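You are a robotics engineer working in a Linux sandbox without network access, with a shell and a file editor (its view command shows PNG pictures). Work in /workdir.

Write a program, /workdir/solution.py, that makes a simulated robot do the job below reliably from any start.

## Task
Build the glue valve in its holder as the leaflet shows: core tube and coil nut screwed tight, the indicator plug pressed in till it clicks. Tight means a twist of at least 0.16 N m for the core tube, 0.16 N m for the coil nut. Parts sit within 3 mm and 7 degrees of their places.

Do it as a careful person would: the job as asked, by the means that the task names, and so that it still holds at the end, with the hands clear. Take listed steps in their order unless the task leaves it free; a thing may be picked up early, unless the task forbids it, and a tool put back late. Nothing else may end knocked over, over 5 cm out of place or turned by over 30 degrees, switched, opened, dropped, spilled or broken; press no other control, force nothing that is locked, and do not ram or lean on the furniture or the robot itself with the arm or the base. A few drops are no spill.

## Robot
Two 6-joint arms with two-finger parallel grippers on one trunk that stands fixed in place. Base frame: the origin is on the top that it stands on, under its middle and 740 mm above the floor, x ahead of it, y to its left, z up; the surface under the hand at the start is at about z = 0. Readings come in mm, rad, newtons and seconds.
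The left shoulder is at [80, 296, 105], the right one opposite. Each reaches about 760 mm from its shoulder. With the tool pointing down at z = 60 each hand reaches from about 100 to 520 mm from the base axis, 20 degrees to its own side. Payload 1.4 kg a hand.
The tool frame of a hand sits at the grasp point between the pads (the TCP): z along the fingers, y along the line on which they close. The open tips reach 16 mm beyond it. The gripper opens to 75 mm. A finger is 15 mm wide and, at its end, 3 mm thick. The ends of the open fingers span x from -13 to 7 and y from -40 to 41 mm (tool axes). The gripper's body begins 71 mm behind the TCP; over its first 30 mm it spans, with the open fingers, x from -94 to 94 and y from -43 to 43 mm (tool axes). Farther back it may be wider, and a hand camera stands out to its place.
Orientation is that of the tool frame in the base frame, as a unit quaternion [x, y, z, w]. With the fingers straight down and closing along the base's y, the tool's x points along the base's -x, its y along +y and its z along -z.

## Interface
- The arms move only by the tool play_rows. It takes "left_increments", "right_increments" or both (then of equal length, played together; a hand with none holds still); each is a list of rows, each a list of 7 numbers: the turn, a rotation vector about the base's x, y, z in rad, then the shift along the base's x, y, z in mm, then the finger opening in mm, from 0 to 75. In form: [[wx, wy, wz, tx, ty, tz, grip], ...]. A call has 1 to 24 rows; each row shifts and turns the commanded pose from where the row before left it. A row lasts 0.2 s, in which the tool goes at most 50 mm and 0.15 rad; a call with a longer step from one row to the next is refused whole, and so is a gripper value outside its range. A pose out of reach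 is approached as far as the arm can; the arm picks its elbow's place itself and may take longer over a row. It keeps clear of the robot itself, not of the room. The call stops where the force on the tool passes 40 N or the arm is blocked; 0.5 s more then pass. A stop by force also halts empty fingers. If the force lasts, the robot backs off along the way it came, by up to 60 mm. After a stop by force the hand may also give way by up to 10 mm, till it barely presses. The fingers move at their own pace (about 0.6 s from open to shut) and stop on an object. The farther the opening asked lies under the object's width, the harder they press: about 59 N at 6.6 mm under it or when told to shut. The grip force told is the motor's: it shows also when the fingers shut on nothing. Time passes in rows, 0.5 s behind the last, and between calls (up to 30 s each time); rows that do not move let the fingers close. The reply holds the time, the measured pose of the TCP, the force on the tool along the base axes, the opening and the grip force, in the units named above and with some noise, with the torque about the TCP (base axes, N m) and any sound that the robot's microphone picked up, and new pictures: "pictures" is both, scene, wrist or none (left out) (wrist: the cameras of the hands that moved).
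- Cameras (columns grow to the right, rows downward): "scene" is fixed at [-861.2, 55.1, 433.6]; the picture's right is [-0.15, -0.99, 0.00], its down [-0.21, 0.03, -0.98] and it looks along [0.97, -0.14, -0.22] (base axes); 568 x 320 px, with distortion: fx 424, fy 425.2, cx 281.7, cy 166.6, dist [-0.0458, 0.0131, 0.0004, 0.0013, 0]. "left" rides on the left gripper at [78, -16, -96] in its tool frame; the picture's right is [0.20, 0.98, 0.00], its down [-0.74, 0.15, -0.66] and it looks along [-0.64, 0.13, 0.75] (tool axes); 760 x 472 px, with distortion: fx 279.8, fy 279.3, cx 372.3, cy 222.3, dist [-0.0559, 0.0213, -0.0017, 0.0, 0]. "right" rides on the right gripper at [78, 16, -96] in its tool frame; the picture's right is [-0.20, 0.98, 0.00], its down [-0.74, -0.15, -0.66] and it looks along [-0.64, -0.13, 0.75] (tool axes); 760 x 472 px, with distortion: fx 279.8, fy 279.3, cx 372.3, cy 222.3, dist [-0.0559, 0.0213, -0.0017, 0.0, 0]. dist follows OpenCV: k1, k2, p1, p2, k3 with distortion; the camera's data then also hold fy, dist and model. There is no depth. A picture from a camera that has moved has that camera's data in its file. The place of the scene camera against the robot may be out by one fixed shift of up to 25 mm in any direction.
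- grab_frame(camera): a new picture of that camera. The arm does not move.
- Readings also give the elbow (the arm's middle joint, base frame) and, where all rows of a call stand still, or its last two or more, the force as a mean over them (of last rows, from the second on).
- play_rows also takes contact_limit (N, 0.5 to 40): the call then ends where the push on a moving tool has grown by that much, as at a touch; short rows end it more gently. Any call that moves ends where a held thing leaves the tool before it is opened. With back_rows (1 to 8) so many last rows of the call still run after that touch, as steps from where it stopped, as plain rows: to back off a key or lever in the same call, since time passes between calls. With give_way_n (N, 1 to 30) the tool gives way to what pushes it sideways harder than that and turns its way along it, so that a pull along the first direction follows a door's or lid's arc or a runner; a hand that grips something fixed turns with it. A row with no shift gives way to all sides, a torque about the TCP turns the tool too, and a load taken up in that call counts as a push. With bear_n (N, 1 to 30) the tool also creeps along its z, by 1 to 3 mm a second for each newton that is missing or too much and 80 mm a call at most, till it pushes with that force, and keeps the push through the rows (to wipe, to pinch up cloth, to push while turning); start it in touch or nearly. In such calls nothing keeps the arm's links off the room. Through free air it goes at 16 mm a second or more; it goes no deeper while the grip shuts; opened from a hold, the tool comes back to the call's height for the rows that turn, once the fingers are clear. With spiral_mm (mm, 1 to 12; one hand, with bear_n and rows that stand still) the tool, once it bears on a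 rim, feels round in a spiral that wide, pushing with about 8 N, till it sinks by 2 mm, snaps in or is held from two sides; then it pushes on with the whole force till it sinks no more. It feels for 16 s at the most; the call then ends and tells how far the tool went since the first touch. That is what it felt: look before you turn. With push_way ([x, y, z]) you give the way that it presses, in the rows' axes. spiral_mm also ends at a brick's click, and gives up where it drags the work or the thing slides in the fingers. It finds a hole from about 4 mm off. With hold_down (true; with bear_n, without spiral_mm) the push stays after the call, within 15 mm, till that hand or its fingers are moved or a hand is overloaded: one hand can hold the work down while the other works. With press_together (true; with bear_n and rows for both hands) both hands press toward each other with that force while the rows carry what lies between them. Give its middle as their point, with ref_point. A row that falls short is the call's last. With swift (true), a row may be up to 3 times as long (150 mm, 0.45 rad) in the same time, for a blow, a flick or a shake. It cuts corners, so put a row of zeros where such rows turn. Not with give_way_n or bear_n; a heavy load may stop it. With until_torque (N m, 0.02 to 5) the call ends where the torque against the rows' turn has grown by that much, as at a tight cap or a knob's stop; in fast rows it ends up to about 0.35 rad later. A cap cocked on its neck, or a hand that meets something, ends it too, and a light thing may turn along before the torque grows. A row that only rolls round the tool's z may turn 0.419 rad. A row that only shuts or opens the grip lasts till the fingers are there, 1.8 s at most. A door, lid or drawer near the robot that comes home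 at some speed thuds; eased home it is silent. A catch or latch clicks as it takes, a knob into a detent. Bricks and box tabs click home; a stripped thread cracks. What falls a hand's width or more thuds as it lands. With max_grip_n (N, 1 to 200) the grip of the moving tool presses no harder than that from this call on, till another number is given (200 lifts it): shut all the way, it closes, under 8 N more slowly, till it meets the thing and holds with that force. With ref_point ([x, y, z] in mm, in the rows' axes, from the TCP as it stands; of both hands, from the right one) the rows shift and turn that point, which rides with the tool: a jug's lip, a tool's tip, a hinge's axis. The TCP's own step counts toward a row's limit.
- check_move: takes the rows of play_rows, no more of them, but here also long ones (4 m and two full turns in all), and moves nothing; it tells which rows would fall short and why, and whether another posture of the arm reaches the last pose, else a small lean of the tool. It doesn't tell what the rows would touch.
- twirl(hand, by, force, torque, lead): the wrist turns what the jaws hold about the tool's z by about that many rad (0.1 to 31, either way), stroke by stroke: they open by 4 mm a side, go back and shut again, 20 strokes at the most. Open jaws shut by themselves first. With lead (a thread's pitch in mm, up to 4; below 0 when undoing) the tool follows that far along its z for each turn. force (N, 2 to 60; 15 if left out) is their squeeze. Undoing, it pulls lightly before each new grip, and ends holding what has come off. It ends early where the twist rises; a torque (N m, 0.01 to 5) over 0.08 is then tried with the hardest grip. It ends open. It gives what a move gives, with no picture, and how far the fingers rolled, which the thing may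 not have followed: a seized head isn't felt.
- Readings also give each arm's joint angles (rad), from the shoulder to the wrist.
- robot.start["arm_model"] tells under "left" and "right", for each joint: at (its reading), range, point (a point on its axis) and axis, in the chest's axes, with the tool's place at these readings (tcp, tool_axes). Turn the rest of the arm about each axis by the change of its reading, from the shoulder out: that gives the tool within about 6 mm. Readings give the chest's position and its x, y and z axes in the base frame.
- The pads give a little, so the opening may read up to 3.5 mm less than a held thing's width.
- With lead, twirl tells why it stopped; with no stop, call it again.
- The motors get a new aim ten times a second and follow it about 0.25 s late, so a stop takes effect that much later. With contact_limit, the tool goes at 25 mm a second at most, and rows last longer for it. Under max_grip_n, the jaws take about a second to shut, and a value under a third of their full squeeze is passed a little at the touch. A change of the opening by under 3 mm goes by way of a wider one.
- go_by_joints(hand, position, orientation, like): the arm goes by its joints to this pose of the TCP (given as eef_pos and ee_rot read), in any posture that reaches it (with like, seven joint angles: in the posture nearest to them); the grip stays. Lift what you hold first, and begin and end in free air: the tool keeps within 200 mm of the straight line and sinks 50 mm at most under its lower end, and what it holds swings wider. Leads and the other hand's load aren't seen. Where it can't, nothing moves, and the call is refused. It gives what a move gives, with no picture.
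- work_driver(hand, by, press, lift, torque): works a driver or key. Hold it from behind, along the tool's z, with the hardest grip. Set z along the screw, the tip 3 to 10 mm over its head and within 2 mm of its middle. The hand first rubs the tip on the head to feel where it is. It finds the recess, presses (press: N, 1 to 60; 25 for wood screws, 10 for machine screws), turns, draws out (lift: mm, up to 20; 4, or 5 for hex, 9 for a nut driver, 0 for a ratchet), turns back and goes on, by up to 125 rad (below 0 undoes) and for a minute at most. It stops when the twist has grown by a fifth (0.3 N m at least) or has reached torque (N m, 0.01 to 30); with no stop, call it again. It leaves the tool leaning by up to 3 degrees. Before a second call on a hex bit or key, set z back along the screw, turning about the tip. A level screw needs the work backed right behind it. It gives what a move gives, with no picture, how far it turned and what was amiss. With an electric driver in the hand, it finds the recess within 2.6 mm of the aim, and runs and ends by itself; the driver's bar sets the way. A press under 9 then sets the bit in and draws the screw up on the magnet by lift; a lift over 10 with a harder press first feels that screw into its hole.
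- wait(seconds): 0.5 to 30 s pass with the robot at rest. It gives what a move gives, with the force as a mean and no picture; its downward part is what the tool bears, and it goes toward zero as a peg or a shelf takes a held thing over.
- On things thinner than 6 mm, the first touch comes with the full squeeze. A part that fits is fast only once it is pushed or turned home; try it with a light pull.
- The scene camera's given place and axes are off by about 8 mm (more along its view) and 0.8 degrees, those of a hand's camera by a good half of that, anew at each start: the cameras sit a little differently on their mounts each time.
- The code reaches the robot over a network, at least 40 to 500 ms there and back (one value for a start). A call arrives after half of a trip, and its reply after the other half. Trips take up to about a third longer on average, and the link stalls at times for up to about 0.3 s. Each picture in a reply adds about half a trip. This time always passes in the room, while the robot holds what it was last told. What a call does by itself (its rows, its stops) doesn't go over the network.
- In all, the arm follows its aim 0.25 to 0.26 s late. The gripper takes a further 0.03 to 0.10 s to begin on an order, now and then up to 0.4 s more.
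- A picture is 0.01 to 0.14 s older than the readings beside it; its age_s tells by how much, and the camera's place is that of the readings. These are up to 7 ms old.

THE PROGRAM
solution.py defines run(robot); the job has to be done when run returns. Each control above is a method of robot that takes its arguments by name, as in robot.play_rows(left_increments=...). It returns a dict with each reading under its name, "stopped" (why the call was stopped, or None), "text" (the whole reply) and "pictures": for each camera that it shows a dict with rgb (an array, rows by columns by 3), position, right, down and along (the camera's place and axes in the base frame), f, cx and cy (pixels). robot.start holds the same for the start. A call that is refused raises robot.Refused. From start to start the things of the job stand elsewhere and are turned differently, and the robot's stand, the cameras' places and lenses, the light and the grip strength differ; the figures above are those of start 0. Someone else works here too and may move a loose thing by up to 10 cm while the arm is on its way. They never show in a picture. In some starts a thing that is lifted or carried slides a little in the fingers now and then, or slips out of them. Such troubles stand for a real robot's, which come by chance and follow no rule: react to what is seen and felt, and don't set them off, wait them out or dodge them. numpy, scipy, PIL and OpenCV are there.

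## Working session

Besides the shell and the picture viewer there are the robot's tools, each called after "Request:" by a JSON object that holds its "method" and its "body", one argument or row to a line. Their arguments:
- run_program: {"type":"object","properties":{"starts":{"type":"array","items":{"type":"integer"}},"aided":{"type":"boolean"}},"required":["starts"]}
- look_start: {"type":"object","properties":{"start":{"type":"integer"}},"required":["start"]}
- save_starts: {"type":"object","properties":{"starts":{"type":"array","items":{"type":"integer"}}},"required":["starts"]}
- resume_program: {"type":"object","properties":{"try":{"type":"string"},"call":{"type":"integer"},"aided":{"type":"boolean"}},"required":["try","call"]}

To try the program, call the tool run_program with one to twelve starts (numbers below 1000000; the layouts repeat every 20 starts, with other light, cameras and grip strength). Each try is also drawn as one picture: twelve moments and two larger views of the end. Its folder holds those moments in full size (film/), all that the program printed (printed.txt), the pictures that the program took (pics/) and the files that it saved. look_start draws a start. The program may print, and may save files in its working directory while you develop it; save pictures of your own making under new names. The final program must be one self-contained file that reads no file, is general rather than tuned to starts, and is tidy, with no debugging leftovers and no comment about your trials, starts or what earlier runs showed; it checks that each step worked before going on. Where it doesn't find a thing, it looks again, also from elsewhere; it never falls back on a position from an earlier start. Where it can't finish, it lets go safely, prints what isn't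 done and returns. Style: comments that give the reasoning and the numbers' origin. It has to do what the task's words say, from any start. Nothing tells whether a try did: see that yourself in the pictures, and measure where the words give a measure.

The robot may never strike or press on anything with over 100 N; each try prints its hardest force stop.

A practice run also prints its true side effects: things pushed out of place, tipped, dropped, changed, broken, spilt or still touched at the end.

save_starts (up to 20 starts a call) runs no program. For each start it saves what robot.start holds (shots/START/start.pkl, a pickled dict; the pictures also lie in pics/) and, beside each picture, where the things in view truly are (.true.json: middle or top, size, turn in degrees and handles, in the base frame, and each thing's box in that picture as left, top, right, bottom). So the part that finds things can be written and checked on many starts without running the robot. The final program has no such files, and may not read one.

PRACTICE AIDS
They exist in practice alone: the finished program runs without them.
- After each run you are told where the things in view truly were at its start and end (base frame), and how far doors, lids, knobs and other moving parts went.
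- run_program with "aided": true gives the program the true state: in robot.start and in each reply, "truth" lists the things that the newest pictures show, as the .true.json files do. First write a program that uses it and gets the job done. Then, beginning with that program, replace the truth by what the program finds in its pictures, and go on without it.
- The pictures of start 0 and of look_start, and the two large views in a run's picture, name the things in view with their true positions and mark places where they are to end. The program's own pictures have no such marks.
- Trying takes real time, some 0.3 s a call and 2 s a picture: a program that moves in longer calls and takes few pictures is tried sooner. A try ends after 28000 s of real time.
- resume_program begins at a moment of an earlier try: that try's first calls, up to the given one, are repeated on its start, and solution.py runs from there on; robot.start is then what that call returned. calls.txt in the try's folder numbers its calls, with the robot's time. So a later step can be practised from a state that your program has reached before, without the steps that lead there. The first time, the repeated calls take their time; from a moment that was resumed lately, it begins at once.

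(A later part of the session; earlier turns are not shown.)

```bash
cd /workdir && cat src/a_head.py src/b_solids.py src/c_models.py src/d_view.py
```

```text
"""Build the glue valve in its holder with two soft arms and their hand cameras.

Units are mm, rad and N; a pose is a 4 x 4 matrix; a small change of a pose is a
shift of its origin followed by a rotation vector (six numbers).
"""
import collections
import contextlib
import functools
import itertools

import cv2
import numpy as np
from scipy.spatial import ConvexHull

HANDS = ('right', 'left')
DEG = np.pi / 180
X, Y, Z = np.eye(3)


class Trouble(Exception):
    """A step did not work out; the text says what was seen or felt."""


# ---------------------------------------------------------------- poses

def skew(v):
    return np.cross(np.eye(3), np.asarray(v, float)[..., None, :])


def rot(v):
    """Rotation matrix of a rotation vector, or of a stack of them."""
    K = skew(v)
    a = np.linalg.norm(v, axis=-1)[..., None, None]
    return np.eye(3) + np.sinc(a / np.pi) * K + np.sinc(a / 2 / np.pi) ** 2 / 2 * K @ K


def rotvec(T):
    return cv2.Rodrigues(np.ascontiguousarray(T[:3, :3]))[0].ravel()


def pose(p=(0, 0, 0), R=np.eye(3)):
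    T = np.zeros(np.broadcast_shapes(np.shape(p)[:-1], R.shape[:-2]) + (4, 4))
    T[..., :3, :3], T[..., :3, 3], T[..., 3, 3] = R, p, 1
    return T


def turn(axis, degrees):
    return pose(R=rot(np.multiply.outer(np.radians(degrees), axis)))


def inv(T):
    return np.linalg.inv(T)


def apply(T, points):
    return np.asarray(points, float) @ T[:3, :3].T + T[:3, 3]


def norm(v):
    return np.linalg.norm(v, axis=-1)


def unit(v):
    return v / np.maximum(norm(v), 1e-12)[..., None]


def nudge(T, change):
    return pose(T[:3, 3] + change[:3], rot(change[3:]) @ T[:3, :3])


def change_to(T, start):
    """The change that nudges `start` to T."""
    return np.r_[T[:3, 3] - start[:3, 3], rotvec(T[:3, :3] @ start[:3, :3].T)]


def carry(lever):
    """Maps the change of a pose to that of a point fixed to it, `lever` away."""
    M = np.eye(6)
    M[:3, 3:] = -skew(lever)
    return M


def twice(T):
    """Turns both halves of a change by the rotation of T."""
    return np.kron(np.eye(2), T[:3, :3])


def spread(mm, degrees):
    """Covariance of a pose from standard deviations (one number or three each)."""
    return np.diag(np.r_[np.ones(3) * mm, np.ones(3) * degrees * DEG] ** 2)


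def heading(v):
    return np.degrees(np.arctan2(v[1], v[0]))


def angle_between(u, v):
    return np.degrees(np.arccos(np.clip(unit(u) @ unit(v), -1, 1)))


# ---------------------------------------------------------------- solids
# A model is a list of solids. Each solid tells the edges that an eye sees of it,
# where rays hit it, and how far points are from it.

class Lathe:
    """A turned solid: (radius, height) points, up the outside and then inward."""

    def __init__(self, paint, profile, T=np.eye(4), mute=()):
        self.paint, self.profile, self.T, self.back = paint, np.array(profile, float), T, inv(T)
        self.rings = [p for i, p in enumerate(self.profile) if p[0] > .5 and i not in mute]
        (r0, z0), (r1, z1) = self.profile[:-1].T, self.profile[1:].T
        self.bands = np.array([r0, z0, r1, z1])
        self.walls = self.bands[:, z1 > z0] if (z1 > z0).any() else self.bands
        self.corners = apply(T, [(r * np.cos(a), r * np.sin(a), z) for r, z in profile for a in np.radians(range(0, 360, 30))])

    def edges(self, eye, gap):
        eye = apply(self.back, eye)
        points, ways = [np.zeros((0, 3))], [np.zeros((0, 3))]
        for r, z in self.rings:
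            a = np.linspace(0, 2 * np.pi, max(8, int(2 * np.pi * r / gap)), endpoint=False)
            points.append(np.c_[r * np.cos(a), r * np.sin(a), z + 0 * a])
            ways.append(np.c_[-np.sin(a), np.cos(a), 0 * a])
        for r0, z0, r1, z1 in self.walls.T:
            if z1 - z0 < .9:
                continue
            # A cone's outline lies where its tangent plane passes through the eye.
            c = (r0 + (r1 - r0) * (eye[2] - z0) / (z1 - z0)) / max(norm(eye[:2]), 1e-6)
            for a in np.arctan2(eye[1], eye[0]) + np.arccos(c) * np.array([1, -1]) if abs(c) < 1 else ():
                out = np.array([np.cos(a), np.sin(a), 0])
                add_line(points, ways, r0 * out + z0 * Z, r1 * out + z1 * Z, gap)
        return apply(self.T, np.vstack(points)), np.vstack(ways) @ self.T[:3, :3].T

    def hit(self, eye, rays):
        e, d = apply(self.back, eye), rays @ self.T[:3, :3]
        r0, z0, r1, z1 = self.bands[:, :, None]
        rise = np.where(z1 == z0, 1e-3, z1 - z0)
        slope = (r1 - r0) / rise
        u, w = r0 + slope * (e[2] - z0), slope * d[:, 2]
        a, b, c = d[:, 0] ** 2 + d[:, 1] ** 2 - w * w, d[:, :2] @ e[:2] - u * w, e[:2] @ e[:2] - u * u
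        with np.errstate(all='ignore'):
            t = (np.sqrt(b * b - a * c) * [[[1]], [[-1]]] - b) / a
            share = (e[2] + t * d[:, 2] - z0) / rise
            return np.where((share >= 0) & (share <= 1) & (t > 0), t, np.inf).min((0, 1))

    def distance(self, points):
        p = apply(self.back, points)
        r0, z0, r1, z1 = self.walls[:, :, None]
        aside, along = norm(p[:, :2]) - np.maximum(r0, r1), np.maximum(z0 - p[:, 2], p[:, 2] - z1)
        outside = np.hypot(np.maximum(aside, 0), np.maximum(along, 0))
        return (outside + np.minimum(np.maximum(aside, along), 0)).min(0)


class Hull:
    """A convex solid. `lines` is 'all', 'outline' or None: the edges that show."""

    def __init__(self, paint, corners, lines='all'):
        self.paint, self.corners, self.lines = paint, np.array(corners, float), lines
        hull = ConvexHull(self.corners)
        self.faces = hull.equations
        self.creases = sorted(
            (*sorted(np.delete(corner_ids, k)), f, g)
            for f, (corner_ids, beside) in enumerate(zip(hull.simplices, hull.neighbors))
            for k, g in enumerate(beside) if g > f and self.faces[f, :3] @ self.faces[g, :3] < .9999)

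    def edges(self, eye, gap):
        points, ways = [np.zeros((0, 3))], [np.zeros((0, 3))]
        front = self.faces @ np.r_[eye, 1] > 0
        for i, j, f, g in self.creases if self.lines else ():
            if front[f] != front[g] or front[f] and self.lines == 'all':
                add_line(points, ways, self.corners[i], self.corners[j], gap)
        return np.vstack(points), np.vstack(ways)

    def hit(self, eye, rays):
        rate = rays @ self.faces[:, :3].T
        t = -(self.faces @ np.r_[eye, 1]) / np.where(rate == 0, 1e-12, rate)
        enter, leave = np.where(rate < 0, t, -np.inf).max(1), np.where(rate >= 0, t, np.inf).min(1)
        return np.where((enter < leave) & (enter > 0), enter, np.inf)

    def distance(self, points):
        return (points @ self.faces[:, :3].T + self.faces[:, 3]).max(1)


def add_line(points, ways, a, b, gap):
    n = int(norm(b - a) / gap + .5)
    points.append(a + np.outer((np.arange(n) + .5) / max(n, 1), b - a))
    ways.append(np.tile(unit(b - a), (n, 1)))


def box(paint, x, y, z, lines='all'):
    return Hull(paint, list(itertools.product(x, y, z)), lines)


def corners_of(model):
    return np.vstack([solid.corners for solid in model])


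def cast(placed, eye, rays):
    """How far each ray gets among (model, pose) pairs, and the paint that it meets (0: none)."""
    reach, paint = np.full(len(rays), np.inf), np.zeros(len(rays), np.uint8)
    for model, T in placed:
        e, d = apply(inv(T), eye), rays @ T[:3, :3]
        corners = corners_of(model)
        middle = (corners.min(0) + corners.max(0)) / 2 - e
        near = np.flatnonzero(middle @ middle - (d @ middle) ** 2 < norm(corners - e - middle).max() ** 2)
        for solid in model if len(near) else ():
            far = solid.hit(e, d[near])
            first = far < reach[near]
            reach[near[first]], paint[near[first]] = far[first], solid.paint
    return reach, paint


def first_hit(placed, eye, rays):
    return cast(placed, eye, rays)[0]


# ---------------------------------------------------------------- the things' shapes
# Measured in close pictures. A part's origin is the middle of its lower end, z is its axis as
# it sits in the valve, and x points to the red inlet or the socket.

WOOD, BLUE, BRASS, GREY, BLACK, RED, HIDDEN = range(7)      # the paints that are told apart
MIRROR = 7                          # polished walls, which show the wood or the ceiling


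def holder_model(g=(62, 44, 27, 6.7, 24.5, 35.8, 18.9, 8.9, 52.2, 34.1, 7.1, 1.75, 6)):
    a, b, c, plate, floor, top, pocket, notch, bolt_x, bolt_y, washer, thick, hole = g
    model = [box(RED, (-a, a), (-b, b), (0, plate)),
             box(GREY, (-c, c), (-c, c), (plate, floor)),
             box(GREY, (-c, -pocket), (-c, c), (floor, top)),
             box(GREY, (-28, 28), (-39, -33.5), (plate, plate + .1), None),       # the lettering
             Lathe(BLACK, [(hole, floor + .1), (0, floor + .1)])]
    for s in (1, -1):
        model += [box(GREY, (-pocket, c), (s * pocket, s * c), (floor, top)),
                  box(GREY, (pocket, c), (s * notch, s * pocket), (floor, top))]
        for x in (bolt_x, -bolt_x):
            T = pose((x, s * bolt_y, plate))
            model += [Lathe(GREY, [(washer, 0), (washer, thick), (0, thick)], T, mute=(0,)),
                      Lathe(GREY, [(4.7, thick), (4.7, thick + 4), (0, thick + 4)], T, mute=(0, 1))]
    return model


PAD = np.array([2.3, 0, 10])        # the middle of a pad's end, in the tool frame


@functools.lru_cache(100)
def hand_model(opening):
    """The fingers, their rail and the motor, in the tool frame."""
    model = [box(BLACK, (-72, -10), (-64, 64), (-84, -60), None),
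             box(BLACK, (-78, -8), (-43, 43), (-130, -84), None)]
    for s in (1, -1):
        tip = [(7.2, 3.2, 16.2), (7.2, -.2, 16.2), (-2.7, -.5, 13.8), (-2.7, 2.6, 13.8)]
        knee = [(7.4, 6.2, -8), (7.4, 0, -8), (-21.6, -.3, -8), (-21.6, 3, -8)]
        root = [(7.4, 26, -58), (7.4, 3.5, -58), (-62, 1.4, -58), (-62, 10, -58)]
        model += [Hull(BLACK, (np.array(ends + knee) + Y * opening / 2) * [1, s, 1], 'outline')
                  for ends in (tip, root)]
    return model


def along_x(height):
    return pose((0, 0, height)) @ turn(Y, 90)


def band(paint, radius, low, high):
    return Lathe(paint, [(radius + .05, low), (radius + .05, high)])


MODELS = {
    'holder': holder_model(),
    'body': [box(BLUE, (-18, 18), (-18, 18), (0, 26)),
             Lathe(GREY, [(9.85, 26), (9.85, 35.7), (6.75, 35.7), (6.75, 26)], mute=(3,)),
             Lathe(BRASS, [(6.2, 18), (6.2, 28.8), (0, 28.8)], along_x(11)),
             Lathe(RED, [(4.5, 28.8), (4.5, 33), (0, 33)], along_x(11))],
    'nozzle': [Lathe(BRASS, [(0, 0), (.85, 0), (3.6, 8.3), (3.6, 20.5), (6.45, 20.8), (6.45, 34), (3.85, 34), (0, 26)],
                     mute=(2, 3))],
    'needle': [Lathe(GREY, [(0, 0), (.6, 0), (1.1, 2), (1.1, 14.3), (6.3, 14.8), (6.3, 40), (2.9, 40), (2.9, 48), (0, 48)],
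                     mute=(2, 3)),
               band(BLACK, 6.3, 30.1, 32.8)],
    'spring': [Lathe(GREY, [(6, 0), (6, 18), (4.4, 18), (4.4, 0)], mute=(0, 3))],
    'tube': [Lathe(MIRROR, [(0, 0), (15, 0), (15, 13)]),
             Lathe(GREY, [(15, 13), (14.5, 13.9), (9, 13.9)], mute=(0, 1)),
             Lathe(MIRROR, [(9, 13.9), (9, 48.7)], mute=(0,)),
             Lathe(GREY, [(9, 48.7), (7.9, 50.2), (4, 50.2), (4, 63.1), (2.9, 65), (0, 65)], mute=(0,))],
    'coil': [Lathe(BLACK, [(0, 0), (17.9, 0), (17.9, 35.8), (9.5, 35.8), (9.5, 0)], mute=(4,)),
             band(BRASS, 17.9, 27.6, 33.1), band(WOOD, 17.9, 2, 8.6),
             box(BLACK, (14, 44.8), (-10.9, 10.9), (6.3, 26)),
             box(BLACK, (24.8, 40.8), (-5.5, 5.5), (25, 26.05))],
    'nut': [Lathe(BRASS, [(0, 0), (10, 0), (10, 5.3), (13.1, 5.6), (13.1, 15), (12.3, 16), (4.6, 16), (4.6, 0)],
                  mute=(1, 2, 7))],
    'plug': [box(GREY, (-10.8, 10.8), (-8.9, 8.9), (9, 32.8)),
             Lathe(BRASS, [(3.2, 32.8), (3.2, 35), (0, 35)], mute=(1,)),
             box(BLACK, (-7.5, 7.5), (-5, 5), (0, 9))],
    'rack': [box(BLACK, (-90, 90), (-26, 26), (0, 30))],
    'leaflet': [Hull(HIDDEN, [(x, y, z) for x in (-216, 216) for y, z in ((-98, 0), (40, 275), (96, 0))]),
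                box(HIDDEN, (-2000, 2000), (100, 300), (0, 2000))],         # the wall behind it
}
# The mast and the arms' feet, as thick as the robot's own guard takes them (asked with check_move).
MOUNTS = [Lathe(HIDDEN, [(62, 0), (62, 130), (34, 150), (34, 900)]),
          *(Lathe(HIDDEN, [(76, 0), (76, 125), (0, 125)], pose((60, y, 0))) for y in (-300, 300)),
          *(box(HIDDEN, (22, 102), (y - 97, y + 97), (0, 8)) for y in (-300, 300))], np.eye(4)
PARTS = ('body', 'nozzle', 'needle', 'spring', 'tube', 'coil', 'nut', 'plug')     # the leaflet's order
ROUND = ('nozzle', 'needle', 'spring', 'tube', 'nut')
LOOSE = ('rack', 'plug', 'spring', 'body', 'coil', 'nut', 'nozzle', 'tube', 'needle')   # the easily mistaken last


# ---------------------------------------------------------------- pictures

class View:
    """A picture without lens distortion, and the pose T of its camera."""

    def __init__(self, picture, T):
        self.T = T
        self.K = np.array([[picture['f'], 0, picture['cx']],
                           [0, picture.get('fy', picture['f']), picture['cy']], [0, 0, 1]])
        self.size = np.array(picture['rgb'].shape[1::-1])
        maps = cv2.initUndistortRectifyMap(self.K, np.array(picture.get('dist', np.zeros(5)), float), None,
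                                           self.K, tuple(map(int, self.size)), cv2.CV_32FC1)
        self.rgb = cv2.remap(picture['rgb'], *maps, cv2.INTER_CUBIC, borderMode=cv2.BORDER_REPLICATE)
        lab = cv2.cvtColor(self.rgb.astype(np.float32) / 255, cv2.COLOR_RGB2Lab)
        self.lab = cv2.GaussianBlur(lab, (0, 0), .6)
        # Edge directions as doubled angles, so that both sides of a line agree; a step
        # of 3 Lab units a pixel, a little above the grain, counts half.
        gx, gy = (cv2.Sobel(self.lab, cv2.CV_32F, *d) / 8 for d in ((1, 0), (0, 1)))
        xx, xy, yy = (gx * gx).sum(2), (gx * gy).sum(2), (gy * gy).sum(2)
        self.grain = cv2.GaussianBlur(np.dstack([xx - yy, 2 * xy]) / (xx + yy + 9)[..., None], (0, 0), 1)

    @property
    def eye(self):
        return self.T[:3, 3]

    def pixels(self, points):
        c = (points - self.eye) @ self.T[:3, :3]
        return c[..., :2] / np.maximum(c[..., 2:], 1) * self.K.diagonal()[:2] + self.K[:2, 2]

    def rays(self, uv):
        flat = (np.asarray(uv, float) - self.K[:2, 2]) / self.K.diagonal()[:2]
        return unit(np.concatenate([flat, np.ones_like(flat[..., :1])], -1)) @ self.T[:3, :3].T

    def coarse_cast(self, placed):
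        """The paints of (model, pose) pairs as a picture, cast for every third pixel."""
        uv = np.mgrid[1:self.size[0] + 2:3, 1:self.size[1] + 2:3].T
        paint = cast(placed, self.eye, self.rays(uv).reshape(-1, 3))[1].reshape(uv.shape[:2])
        return paint.repeat(3, 0).repeat(3, 1)[:self.size[1], :self.size[0]]

    def at_height(self, uv, z):
        d = self.rays(uv)
        return self.eye + d * (z - self.eye[2]) / np.minimum(d[..., 2:], -1e-3)

    def shows(self, points, hiding=()):
        uv = self.pixels(points)
        ok = ((uv > 3) & (uv < self.size - 4)).all(1)
        sight = points[ok] - self.eye
        ok[ok] = first_hit(hiding, self.eye, unit(sight)) > norm(sight) - .4
        return ok

    def outline(self, model, T, hiding=(), spacing=3.):
        """Visible edge points of a model, their pixels, and the normals of the edges there."""
        gap = spacing * norm(self.eye - T[:3, 3]) / self.K[0, 0]
        points, ways = map(np.vstack, zip(*(solid.edges(apply(inv(T), self.eye), gap) for solid in model)))
        points, ways = apply(T, points), ways @ T[:3, :3].T
        ok = self.shows(points, [(model, T), *hiding])
        uv = self.pixels(points[ok])
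        along = unit(self.pixels(points[ok] + .1 * ways[ok]) - uv)
        return points[ok], uv, along[:, ::-1] * [-1, 1]

    def nearest_edges(self, uv, normals, reach):
        """Offset (pixels) and weight (0 to 1) of the best edge along each normal."""
        steps = np.arange(-reach - 1, reach + 1.01, .5)
        at = uv[:, None] + steps[:, None] * normals[:, None]
        along = normals[:, None, ::-1] * [1, -1]
        colour = sum(sample(self.lab, at + k * along) for k in (-1, 0, 1)) / 3
        slope = norm(colour[:, 2:] - colour[:, :-2])
        before, here, after = slope[:, :-2], slope[:, 1:-1], slope[:, 2:]
        peak = (here >= before) & (here > after)
        offset = steps[2:-2] + .25 * (before - after) / np.minimum(before - 2 * here + after, -1e-6)
        merit = np.where(peak, here / (here + 4) * np.exp(-.5 * (offset / (.6 * reach)) ** 2), 0)
        best = np.arange(len(uv)), merit.argmax(1)
        return offset[best] * peak[best], peak[best] * here[best] ** 2 / (here[best] ** 2 + 9)

    def sensitivity(self, points, normals, origin):
        """Pixels along the normals for each change of a pose at `origin`."""
        c = (points - self.eye) @ self.T[:3, :3]
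        m = normals * self.K.diagonal()[:2]
        g = np.c_[m, -(m * c[:, :2]).sum(1) / c[:, 2]] / c[:, 2:] @ self.T[:3, :3].T
        return np.c_[g, np.cross(points - origin, g)]

    def slide(self, model, T, cov, hiding):
        """Shift a model, as far as `cov` (3 x 3) allows, till it lies on edges. Gives a score and the pose."""
        points, uv, n = self.outline(model, T, hiding, 4.)
        if len(uv) < 8:
            return -1, T
        middle = points.mean(0)
        A = self.sensitivity(np.array([middle, middle]), np.eye(2), middle)[:, :3]
        S = A @ cov @ A.T + .3 * np.eye(2)
        shifts = np.mgrid[-45:46, -45:46].reshape(2, -1).T
        doubt = (shifts @ inv(S) * shifts).sum(1)
        shifts, doubt = shifts[doubt < 11], doubt[doubt < 11]
        grain = sample(self.grain, uv + shifts[:, None])
        score = (grain[..., 0] * (n[:, 0] ** 2 - n[:, 1] ** 2) + grain[..., 1] * 2 * n.prod(1)).mean(1) - doubt / 200
        return score.max(), pose(cov @ A.T @ inv(S) @ shifts[score.argmax()]) @ T

    def search(self, model, T, cov, hiding):
        """The same for each step of the turn that is least known; a step moves the model's ends by 3 pixels."""
        corners = corners_of(model)
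        middle = carry(T[:3, :3] @ corners.mean(0))[:3]
        across = np.eye(3) - np.outer(T[:3, 2], T[:3, 2]) * all(isinstance(solid, Lathe) for solid in model)
        variances, axes = np.linalg.eigh(across @ cov[3:, 3:] @ across)
        sd = np.sqrt(variances[-1]) + 1e-9
        step = 3 * norm(T[:3, 3] - self.eye) / self.K[0, 0] / (np.ptp(corners, axis=0).max() / 2) / sd
        steps = step * np.arange(-int(2.5 / step), int(2.5 / step) + 1)
        way = cov[:, 3:] @ axes[:, -1] / sd * (len(steps) > 1)
        left = middle @ (cov - np.outer(way, way)) @ middle.T
        tried = [(*self.slide(model, nudge(T, k * way), left, hiding), k) for k in steps]
        return max(tried, key=lambda one: one[0] - one[2] ** 2 / 200)[1]


def sample(image, uv):
    uv = uv.astype(np.float32)
    return cv2.remap(image, uv[..., 0], uv[..., 1], cv2.INTER_LINEAR, borderMode=cv2.BORDER_REPLICATE)


def label_at(labels, uv):
    uv = uv.clip(-9, 9999).astype(np.float32)
    return cv2.remap(labels, uv[..., 0], uv[..., 1], cv2.INTER_NEAREST, borderValue=HIDDEN)


class Fit:
    """A model laid on the edges of a picture, near a pose that is known to `cov`.

    quality is the share of its edges that were found. info and pull are the picture's own
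    part of the normal equations for the change from the expected pose.
    """

    def __init__(self, view, model, expected, cov, hiding):
        self.T = view.search(model, expected, cov, hiding)
        self.quality, self.count, self.surprise = 0, 0, 0
        prior = inv(cov + spread(.01, .01))
        for reach in 5, 3.5, 2.5, 1.5, 1.5:         # pixels
            points, uv, normals = view.outline(model, self.T, hiding)
            if len(uv) < 8:
                self.quality = 0
                return
            offset, weight = view.nearest_edges(uv, normals, reach)
            A = view.sensitivity(points, normals, self.T[:3, 3])
            so_far, step = change_to(self.T, expected), np.zeros(6)
            for _ in range(5):
                miss = offset - A @ step
                weighted = A.T * weight / (1 + (miss / (.35 * reach)) ** 2) ** 2
                self.info = weighted @ A
                step = np.linalg.solve(self.info + prior, weighted @ offset - prior @ so_far)
            self.T = nudge(self.T, step)
        change = change_to(self.T, expected)
        self.pull = (self.info + prior) @ change
        self.surprise = np.sqrt(change @ prior @ change)
        self.quality, self.count = np.mean(weight * np.exp(-.5 * (miss / .6) ** 2)), len(uv)
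```

```bash
cd /workdir && cat src/e_links.py src/f_belief.py
```

```text
# ---------------------------------------------------------------- kinematics

JOINTS = [0, 1, 3, 4, 5, 6]                 # of the seven readings, the third is no joint


class Links:
    """An arm as drawn: a swivel, three parallel hinges, a wrist swing and a roll.

    Its tool stands at Rz(q0) Ry(q1 + q2 + q3) Rx(q4) Rz(q5), and the last two axes meet, so
    both ways of the kinematics have a closed form. The methods take stacks of postures.
    """

    def __init__(self, model, chest):
        point, axis = np.array(model['point'])[JOINTS] + chest, np.array(model['axis'])[JOINTS]
        self.sense = np.where([1, 0, 0, 0, 1, 1], np.sign(axis[0, 2]), 1)   # one arm counts mirrored
        self.range = np.sort(self.posture(np.transpose(model['range'])), axis=0).T
        wrist = point[4] + axis[4] * (axis[4] @ (point[5] - point[4]))
        chain = np.array([*point[:4], wrist, np.array(model['tcp']) + chest])
        self.base = chain[0]
        frames = self.frames(self.posture(model['at']))[[0, 1, 2, 3, 5]]
        self.links = np.einsum('kji,kj->ki', frames, np.diff(chain, axis=0)) * [1, 0, 1]

    def posture(self, readings):
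        return (np.array(readings)[..., JOINTS] - [0, 0, 0, 0, np.pi / 2, 0]) * self.sense

    @staticmethod
    def frames(q):
        turns = rot(q[..., None] * [Z, Y, Y, Y, X, Z])
        return np.stack(list(itertools.accumulate(np.moveaxis(turns, -3, 0), np.matmul)), -3)

    def chain(self, q):
        """Tool pose; points on the six axes; the six axes."""
        R = self.frames(q)
        steps = (R[..., [0, 1, 2, 3, 5], :, :] @ self.links[..., None])[..., 0]
        points = self.base + np.cumsum(np.insert(steps, 0, 0, axis=-2), -2)
        axes = (R @ np.array([Z, Y, Y, Y, X, Z])[..., None])[..., 0]
        return pose(points[..., 5, :], R[..., 5, :, :]), points[..., [0, 1, 2, 3, 4, 4], :], axes

    def tool(self, q):
        return self.chain(q)[0]

    def jacobian(self, q):
        T, points, axes = self.chain(q)
        return np.vstack([np.cross(axes, T[:3, 3] - points).T, axes.T])

    def angles(self, T):
        """Joint angles (elbow up) for tool poses; NaN where the arm is too short."""
        wrist = T[..., :3, 3] - T[..., :3, :3] @ self.links[4] - self.base
        swivel = np.arctan2(wrist[..., 1], wrist[..., 0])
        M = rot(-swivel[..., None] * Z) @ T[..., :3, :3]
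        pitch = np.arctan2(M[..., 0, 2], M[..., 2, 2]) % (2 * np.pi)
        # In the arm's plane, as complex numbers z + i x, a hinge multiplies by exp(i q).
        post, upper, fore, palm = self.links[:4, 2] + 1j * self.links[:4, 0]
        span = wrist[..., 2] + 1j * norm(wrist[..., :2]) - post - palm * np.exp(1j * pitch)
        with np.errstate(invalid='ignore'):
            bend = np.arccos((abs(span) ** 2 - abs(upper) ** 2 - abs(fore) ** 2) / (2 * abs(upper * fore)))
        elbow = bend - np.angle(fore / upper)
        shoulder = np.angle(span * np.conj(upper + fore * np.exp(1j * elbow)))
        return np.stack([swivel, shoulder, elbow, pitch - shoulder - elbow,
                         -np.arcsin(M[..., 1, 2].clip(-1, 1)), np.arctan2(M[..., 1, 0], M[..., 1, 1])], -1)

    def slack(self, q):
        """Degrees to the nearest joint limit; negative where q is no solution."""
        room = np.minimum(q - self.range[:, 0], self.range[:, 1] - q).min(-1)
        return np.nan_to_num(room / DEG, nan=-90)

    def weight(self, q):
        """Torque of the arm's weight on each joint (N m), from rough masses of the links."""
        T, points, axes = self.chain(q)
        hand = T[..., :3, 3] + T[..., :3, :3] @ [-30, 0, -85]
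        middles = np.stack([*np.moveaxis(points[..., 1:5, :] + points[..., 2:, :], -2, 0) / 2, hand], -2)
        beyond = np.triu(np.ones((6, 6)))[:, 1:] * [1.3, 1., .45, .4, .75]
        lever = beyond @ middles - beyond.sum(1)[:, None] * points
        return (np.cross(lever, -9.81e-3 * Z) * axes).sum(-1)


# ---------------------------------------------------------------- what is known, and how well

class Belief:
    """One Kalman filter over the arms' errors, the cameras' mounts and the poses of all things.

    A frame is a pair: a pose, and its Jacobian by the filter's state.
    """

    def __init__(self, sizes):
        ends = np.cumsum(list(sizes.values()))
        self.rows = {key: slice(end - n, end) for (key, n), end in zip(sizes.items(), ends)}
        self.value = {}
        self.P = np.zeros((ends[-1], ends[-1]))

    def put(self, key, value, cov, tie=None):
        """Set a block anew; `tie` tells how it depends on the present state."""
        rows = self.rows[key]
        tie = np.zeros((len(cov), len(self.P))) if tie is None else tie
        cross = tie @ self.P
        self.P[rows], self.P[:, rows] = cross, cross.T
        self.P[rows, rows] = cross @ tie.T + cov
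        self.value[key] = value

    def loosen(self, key, cov):
        self.P[self.rows[key], self.rows[key]] += cov

    def fade(self, key, keep, cov):
        rows = self.rows[key]
        self.put(key, keep * self.value[key], cov, keep * np.eye(len(self.P))[rows])

    def ground(self):
        return np.eye(4), np.zeros((6, len(self.P)))

    def frame(self, key, parent):
        (T, G), local = parent, self.value[key]
        G = carry(T[:3, :3] @ local[:3, 3]) @ G
        G[:, self.rows[key]] += twice(T)
        return T @ local, G

    def cov(self, G):
        return G @ self.P @ G.T

    def learn(self, G, info, pull):
        """Take in a measurement of G x, given by its normal equations."""
        gain = self.P @ G.T @ inv(np.eye(len(G)) + info @ self.cov(G))
        step = gain @ pull
        self.P -= gain @ info @ G @ self.P
        self.P = (self.P + self.P.T) / 2
        for key, old in self.value.items():
            change = step[self.rows[key]]
            self.value[key] = nudge(old, change) if old.ndim == 2 else old + change


def against(frame, other):
    """Jacobian of one frame as it appears to another (in the base's axes)."""
    return frame[1] - carry(frame[0][:3, 3] - other[0][:3, 3]) @ other[1]


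# The links stand off the motors' readings by fixed offsets, by bending under their weight
# (degrees per N m), by play (degrees, behind the last movement) and by a rest that changes
# with the posture. Means and spreads were measured by looking at the holder from many sides.
ERRORS = np.r_[np.zeros(6), 0, .05, .15, .3, .7, 0, -.1, -.04, -.01, -.04, -.08, -.08] * DEG
ERRORS_SD = np.r_[np.full(6, 1.5), 0, .05, .08, .3, .4, 0, .04, .03, .03, .04, .04, .04] * DEG
REST_SD = np.array([.06, .06, .08, .15, .15, .15]) * DEG


class Arm:
    """An arm as it truly stands."""

    def __init__(self, name, start, belief):
        self.name, self.belief = name, belief
        self.links = Links(start['arm_model'][name], np.array(start['chest position']))
        self.q = self.links.posture(start[name + '_joint angles'])
        self.play = np.zeros(6)
        self.read(start)
        picture = start['pictures'][name]
        axes = np.array([picture['right'], picture['down'], picture['along']]).T
        given = pose(picture['position'], rot(rotvec(axes)))
        belief.put((name, 'errors'), ERRORS, np.diag(ERRORS_SD ** 2))
        belief.put((name, 'rest'), np.zeros(6), np.diag(REST_SD ** 2))
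        belief.put((name, 'foot'), pose(self.links.base), spread(.5, .1))
        belief.put((name, 'flange'), np.eye(4), spread(.7, .3))
        belief.put((name, 'camera'), inv(self.links.tool(self.q)) @ given, spread(5, .5))

    @staticmethod
    def blocks(name):
        return {(name, key): 18 if key == 'errors' else 6 for key in ('errors', 'rest', 'foot', 'flange', 'camera')}

    def read(self, reply):
        """Joint angles are told to 0.03 degrees, the tool's place to 0.1 mm: use both."""
        q = self.links.posture(reply[self.name + '_joint angles'])
        J = self.links.jacobian(q)[:3]
        miss = reply[self.name + '_eef_pos'] - self.links.tool(q)[:3, 3]
        q += J.T @ np.linalg.solve(J @ J.T + (.1 / .03 / DEG) ** 2 * np.eye(3), miss)
        moved, self.q = q - self.q, q
        self.play = np.clip(self.play + moved / (.1 * DEG), -1, 1)
        self.opening = reply[self.name + '_opening']
        if (self.name, 'rest') in self.belief.value:
            keep = np.exp(-norm(moved) / .6)
            jitter = np.minimum(.015 * DEG + .1 * abs(moved), .04 * DEG)
            self.belief.fade((self.name, 'rest'), keep, np.diag((1 - keep ** 2) * REST_SD ** 2 + jitter ** 2))

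    def causes(self, q, play):
        """What each of the 18 error numbers is multiplied by, as three rows of six."""
        return np.stack(np.broadcast_arrays(1., self.links.weight(q), play), -2)

    def error(self, q, play):
        errors, rest = (self.belief.value[self.name, key] for key in ('errors', 'rest'))
        return (self.causes(q, play) * errors.reshape(3, 6)).sum(-2) + rest

    def tool_frame(self, q=None, play=None):
        q, play = (self.q, self.play) if q is None else (q, play)
        true = q + self.error(q, play)
        foot, G = self.belief.frame((self.name, 'foot'), self.belief.ground())
        T = foot @ pose(-self.links.base) @ self.links.tool(true)
        G, J = carry(T[:3, 3] - foot[:3, 3]) @ G, self.links.jacobian(true)
        G[:, self.belief.rows[self.name, 'errors']] = np.tile(J, 3) * self.causes(q, play).ravel()
        G[:, self.belief.rows[self.name, 'rest']] = J
        return self.belief.frame((self.name, 'flange'), (T, G))

    def camera_frame(self, *stance):
        return self.belief.frame((self.name, 'camera'), self.tool_frame(*stance))

    @property
    def T(self):
        return self.tool_frame()[0]

    def tool(self, q):
        """True tool poses at these readings."""
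        foot, flange = (self.belief.value[self.name, key] for key in ('foot', 'flange'))
        return foot @ pose(-self.links.base) @ self.links.tool(q + self.error(q, self.play)) @ flange

    def angles(self, T):
        """The readings at which the tool truly has these poses."""
        foot, flange = (self.belief.value[self.name, key] for key in ('foot', 'flange'))
        q = true = self.links.angles(pose(self.links.base) @ inv(foot) @ T @ inv(flange))
        for _ in range(2):
            q = true - self.error(q, self.play)
        return q
```

```bash
cd /workdir && cat src/g_world.py
```

```text
# ---------------------------------------------------------------- the bench as it is seen

def tints(rgb):
    """log(red / green), log(blue / green) and log(green) of each pixel."""
    r, g, b = np.log(cv2.GaussianBlur(rgb.astype(np.float32), (0, 0), .7) + 6).transpose(2, 0, 1)
    return np.dstack([r - g, b - g, g])


def wood_among(tint, usual, within):
    return np.median(np.vstack([tint[(abs(tint - usual) < within).all(-1)], usual]), axis=0)


class Shot(View):
    """A hand camera's picture, with the stance of the arm that took it."""

    def __init__(self, picture, arm):
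        self.arm, self.stance = arm, (arm.q, arm.play)
        self.hand, self.seen = hand_model(round(arm.opening)), {}
        super().__init__(picture, np.eye(4))
        self.refresh()

    def refresh(self):
        self.frame = self.arm.camera_frame(*self.stance)
        self.T = self.frame[0]
        self.own_hand = self.hand, self.arm.tool_frame(*self.stance)[0]

    def paints(self):
        """The paint of each pixel.

        Told by its tints less the wood's own in this picture: so taken, they hardly change with
        the light or the colour cast. In one camera the wood's hue stays within 0.03 and 0.05.
        """
        tint = tints(self.rgb)
        hand = cv2.dilate(self.coarse_cast([self.own_hand]), np.ones((7, 7))) > 0
        red, blue, light = (tint - wood_among(tint[~hand], self.arm.wood, (.06, .1, .6))).transpose(2, 0, 1)
        rules = {HIDDEN: hand, BLUE: (red < -.35) & (blue > .5), RED: (red > .1) & (red + .5 * blue > .2),
                 BRASS: (blue < -.25) & (light > -1.3), BLACK: light + np.minimum(red - blue, 0) < -1.15, GREY: blue - red > .17}
        return np.select(list(rules.values()), list(rules), WOOD).astype(np.uint8)


class World:
    """The arms and the things, as far as they have been seen."""

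    def __init__(self, start):
        self.belief = Belief({**Arm.blocks('right'), **Arm.blocks('left'), **dict.fromkeys(MODELS, 6)})
        self.arms = {name: Arm(name, start, self.belief) for name in HANDS}
        self.lost = {}                  # for each thing that has to be looked for: where it was last
        self.shots = []                 # the pictures that were taken to look round
        self.clutter = np.full((71, 141), 999.)
        self.carrier = {}               # for each known thing: the arm that holds it, or None

    def other(self, arm):
        return next(other for other in self.arms.values() if other is not arm)

    def frame(self, name):
        arm = self.carrier[name]
        return self.belief.frame(name, arm.tool_frame() if arm else self.belief.ground())

    def at(self, name):
        return self.frame(name)[0]

    def last_seen(self, name):
        return self.lost[name] if name in self.lost else self.at(name)

    def placed(self, but=()):
        return [(MODELS[name], self.at(name)) for name in self.carrier if name not in but] + [MOUNTS]

    def set_down(self, name, T, cov, tie=None):
        self.carrier[name] = None
        self.lost.pop(name, None)
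        self.belief.put(name, T, cov, tie)

    def lose(self, name):
        if name in self.carrier:
            self.lost[name] = self.at(name)
            del self.carrier[name]

    def is_gone(self, shot, name):
        """Whether a picture shows bare wood, and none of its edges, where a thing should be."""
        if name in shot.seen and shot.seen[name].quality > .4:
            return False
        middle = middle_of(name)[0]
        points = apply(self.at(name), middle + .7 * (part_points(name)[:, :3] - middle))
        shown = shot.shows(points, self.hiding(shot, but=[name]))
        return shown.mean() > .7 and np.mean(label_at(shot.paints, shot.pixels(points[None, shown])) == WOOD) > .9

    def wood_at(self, spots, paints=lambda shot: shot.paints):
        """For spots on the bench, the pictures' vote: from 1 (all show wood) to -1 (all show something else)."""
        votes = []
        for shot in self.shots:
            shot.refresh()
            paint = label_at(paints(shot), shot.pixels(np.insert(spots.astype(float), 2, 0, -1)))
            votes.append(np.select([paint == WOOD, paint != HIDDEN], [1, -1], 0))
        return np.sum(votes, 0) / np.maximum(np.count_nonzero(votes, 0), 1)

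    def map_clutter(self):
        """For the bench in cells of 10 mm: how far it is to the next thing that is none of the job's."""
        spots = 10 * np.mgrid[-70:71, 0:71].T[..., ::-1]
        apart = gap_to(self.placed(), spots[..., None, :] @ np.eye(2, 4) + [0, 0, 5, 0]) > 20
        strange = cv2.morphologyEx(np.uint8(apart & (self.wood_at(spots, self.unexplained) < -.5)), cv2.MORPH_OPEN, np.ones((3, 3)))
        self.clutter = 10 * cv2.distanceTransform(1 - strange, cv2.DIST_L2, 5) - 5

    def gap_to_clutter(self, balls):
        """Such things are taken to be 75 mm high."""
        x, y = np.moveaxis(np.rint(balls[..., :2] / 10 + [0, 70]).clip(0, [70, 140]).astype(int), -1, 0)
        return (np.maximum(self.clutter[x, y], balls[..., 2] - 75) - balls[..., 3]).min(-1)

    def looseness(self, name, T):
        """How far a thing that was just found may be from its stance: on the holder's plate it may lean."""
        middle = apply(T, middle_of(name)[0])
        leans = name in PARTS and gap_to([(MODELS['holder'], self.at('holder'))], moved_balls(T, part_points(name))[None]) < 6
        cov = spread((5, 5, 5), (10, 10, 10)) if leans else spread((5, 5, .1), (.1, .1, 10))
        return carry(T[:3, 3] - middle) @ cov @ carry(T[:3, 3] - middle).T

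    def unexplained(self, shot, name=None):
        """A picture's paints, less what the known things (but one) account for."""
        shot.refresh()
        drawn, paints = shot.coarse_cast(self.placed(but=[name])), shot.paints.copy()
        near = lambda mask, pixels: cv2.dilate(mask.astype(np.uint8), np.ones((2 * pixels + 1,) * 2)) > 0
        for paint, seen in *zip(*[(BLUE, BRASS, GREY, BLACK, RED)] * 2), (MIRROR, GREY), (MIRROR, BRASS):
            paints[near(drawn == paint, 3) & (paints == seen)] = HIDDEN
        paints[np.where(paints == WOOD, drawn > 0, near(drawn == HIDDEN, 10))] = HIDDEN
        return paints

    def may_have_turned(self, name, degrees):
        """Allow for an unseen turn of a part about its own axis."""
        axes = twice(self.belief.value[name])
        self.belief.loosen(name, axes @ spread(0, (0, 0, degrees)) @ axes.T)

    def respin(self, name, up):
        """Turn a round part's frame about its axis till its x points most toward `up`."""
        up = up @ self.at(name)[:3, :2]
        if name in ROUND and norm(up) > .3:
            self.belief.value[name] = self.belief.value[name] @ turn(Z, heading(up))

    def hiding(self, shot, but=()):
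        hands = [shot.own_hand] + [(hand_model(round(arm.opening)), arm.T) for arm in self.arms.values() if arm is not shot.arm]
        return hands + self.placed(but)

    def fit(self, shot, name, extra=0.):
        """Look for a known thing where it should be; `extra` widens the search."""
        shot.refresh()
        frame, hiding = self.frame(name), self.hiding(shot, but=[name])
        T, cov = frame[0], self.belief.cov(against(frame, shot.frame)) + self.blur(shot, name, frame[0]) + extra
        return Fit(shot, MODELS[name], T, cov, hiding)

    def slip(self, name):
        """How a held part may slide and turn between the pads (covariance in the tool's axes)."""
        held = self.belief.value[name]
        down = self.carrier[name].T[2, :3] * [1, 0, 1]
        cov = spread((2, .03, 2), (.1, 5, .1))
        cov[:3, :3] += 3 ** 2 * np.outer(down, down)
        return carry(held[:3, 3] - PAD) @ cov @ carry(held[:3, 3] - PAD).T

    @staticmethod
    def blur(shot, name, T):
        """What no number of edge points removes: a fifth of a pixel, and 0.2 mm in the model's size."""
        corners = corners_of(MODELS[name])
        lever, size = T[:3, :3] @ corners.mean(0), np.sort(np.ptp(corners, axis=0))[1] / 2
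        sight = T[:3, 3] + lever - shot.eye
        cov = spread(.2 * norm(sight) / shot.K[0, 0], .2 + np.degrees(.1 / size))
        cov[:3, :3] += (.2 / size) ** 2 * np.outer(sight, sight)
        return carry(-lever) @ cov @ carry(-lever).T

    def absorb(self, shot, name, fit):
        frame = self.frame(name)
        damp = inv(np.eye(6) + fit.info @ self.blur(shot, name, frame[0]))
        self.belief.learn(against(frame, shot.frame), damp @ fit.info, damp @ fit.pull)
        shot.refresh()

    def track(self, shot, names=None):
        """Fit the known things, the surest first. Leaves each one's quality in shot.seen."""
        doubt = {name: self.belief.cov(against(self.frame(name), shot.frame))[:3, :3].trace() for name in self.carrier}
        for name in sorted(names or doubt, key=lambda name: (name != 'holder', doubt[name])):
            if name == 'leaflet' or name != 'holder' and norm(self.at(name)[:3, 3] - shot.eye) > 380:
                continue
            fit, arm = self.fit(shot, name), self.carrier[name]
            for scale in (1, 9) if arm is shot.arm else ():
                if scale == 1 or fit.quality < .4:
                    slid = self.fit(shot, name, scale * twice(arm.T) @ self.slip(name) @ twice(arm.T).T)
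                    if slid.count >= 25 and slid.quality > max(1.3 * fit.quality, .38):
                        self.belief.loosen(name, scale * self.slip(name))
                        fit = slid
            if fit.count >= 20:
                shot.seen[name] = fit
                if fit.quality > .35 and fit.surprise < 5:
                    self.absorb(shot, name, fit)

    def review(self, shots, names):
        """Track things in earlier pictures; in each, the arm had a rest error of its own."""
        for shot in shots:
            self.belief.fade((shot.arm.name, 'rest'), 0, np.diag(REST_SD ** 2))
            self.track(shot, names)
            self.belief.fade((shot.arm.name, 'rest'), 0, np.diag(REST_SD ** 2))

    def attach(self, name, arm):
        """From now on a thing goes with this arm's tool, or (None) stays on the bench."""
        frame, parent = self.frame(name), arm.tool_frame() if arm else self.belief.ground()
        self.belief.put(name, inv(parent[0]) @ frame[0], np.zeros((6, 6)), twice(parent[0]).T @ against(frame, parent))
        self.carrier[name] = arm

    def grasped(self, name, arm):
        """The fingers have shut: that moves a part to their middle and its axis into their plane."""
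        self.attach(name, arm)
        held = self.belief.value[name]
        if abs(held[1, 2]) > .7:            # from end to end
            return self.belief.loosen(name, spread(1, 2))
        lever = held[:3, 2] * (held[:3, 2] @ (PAD - held[:3, 3]))
        self.belief.loosen(name, carry(-lever) @ spread((.25, 1, .25), (2, 1, 2)) @ carry(-lever).T)
        A = np.array([carry(lever)[1] / .2, np.r_[0, 0, 0, np.cross(held[:3, 2], Y)] / (.5 * DEG)])
        miss = -np.array([(held[1, 3] + lever[1]) / .2, held[1, 2] / (.5 * DEG)])
        self.belief.learn(np.eye(len(self.belief.P))[self.belief.rows[name]], A.T @ A, A.T @ miss)

    def learn_camera(self, arm, pictures):
        """From pictures of the bench: the wood's tints, and the camera's place by the two fingertips.

        The brightest value of each pixel over several pictures leaves the dark fingers on a
        clean ground. The end of a finger, as it shows, is 6.5 mm ahead of the TCP, 1.6 mm
        outside its pad and 16 mm along the tool.
        """
        arm.wood = np.median([wood_among(tints(p['rgb']), (.15, -.3, 5), (.14, .2, .6)) for p in pictures], axis=0)
        key = arm.name, 'camera'
        given = self.belief.value[key]
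        view = View({**pictures[0], 'rgb': np.max([p['rgb'] for p in pictures], axis=0)}, given)
        tips = np.array([[6.5, s * (arm.opening / 2 + 1.6), 16] for s in (1, -1)])
        seen = [finger_end(view.lab[..., 0], *uv) for uv in view.pixels(tips).astype(int)]
        tips, seen, normals = np.repeat(tips, 2, 0), np.repeat(seen, 2, 0), np.tile(np.eye(2), (2, 1))
        G = np.eye(len(self.belief.P))[self.belief.rows[key]]
        change = np.zeros(6)
        for _ in range(4):
            view.T = nudge(given, change)
            A = -view.sensitivity(tips, normals, view.eye) / .3         # good to 0.3 pixels
            pull = A.T @ (((seen - view.pixels(tips)) * normals).sum(1) / .3 + A @ change)
            change = np.linalg.solve(A.T @ A + inv(self.belief.cov(G)), pull)
        self.belief.learn(G, A.T @ A, pull)


def finger_end(lightness, u, v, zoom=6):
    """The highest pixel of the dark wedge that comes into the patch round (u, v) from below."""
    patch = cv2.resize(lightness[v - 45:v + 60, u - 50:u + 50], None, fx=zoom, fy=zoom, interpolation=cv2.INTER_CUBIC)
    level = (np.percentile(patch[-10 * zoom:], 3) + np.median(patch)) / 2
    for _ in range(2):
        labels = cv2.connectedComponents((patch < level).astype(np.uint8))[1]
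        rows, columns = np.nonzero(labels == np.bincount(labels[-5 * zoom:].ravel(), minlength=2)[1:].argmax() + 1)
        y = rows.min()
        x = columns[rows < y + 2.5 * zoom].mean()
        near = patch[max(y - 5 * zoom, 0):y + 10 * zoom, max(int(x) - 8 * zoom, 0):int(x) + 8 * zoom]
        level = np.percentile(near, [3, 70]).mean()
    return np.array([u - 50, v - 45]) + (np.array([x, y]) + .5) / zoom - .5
```

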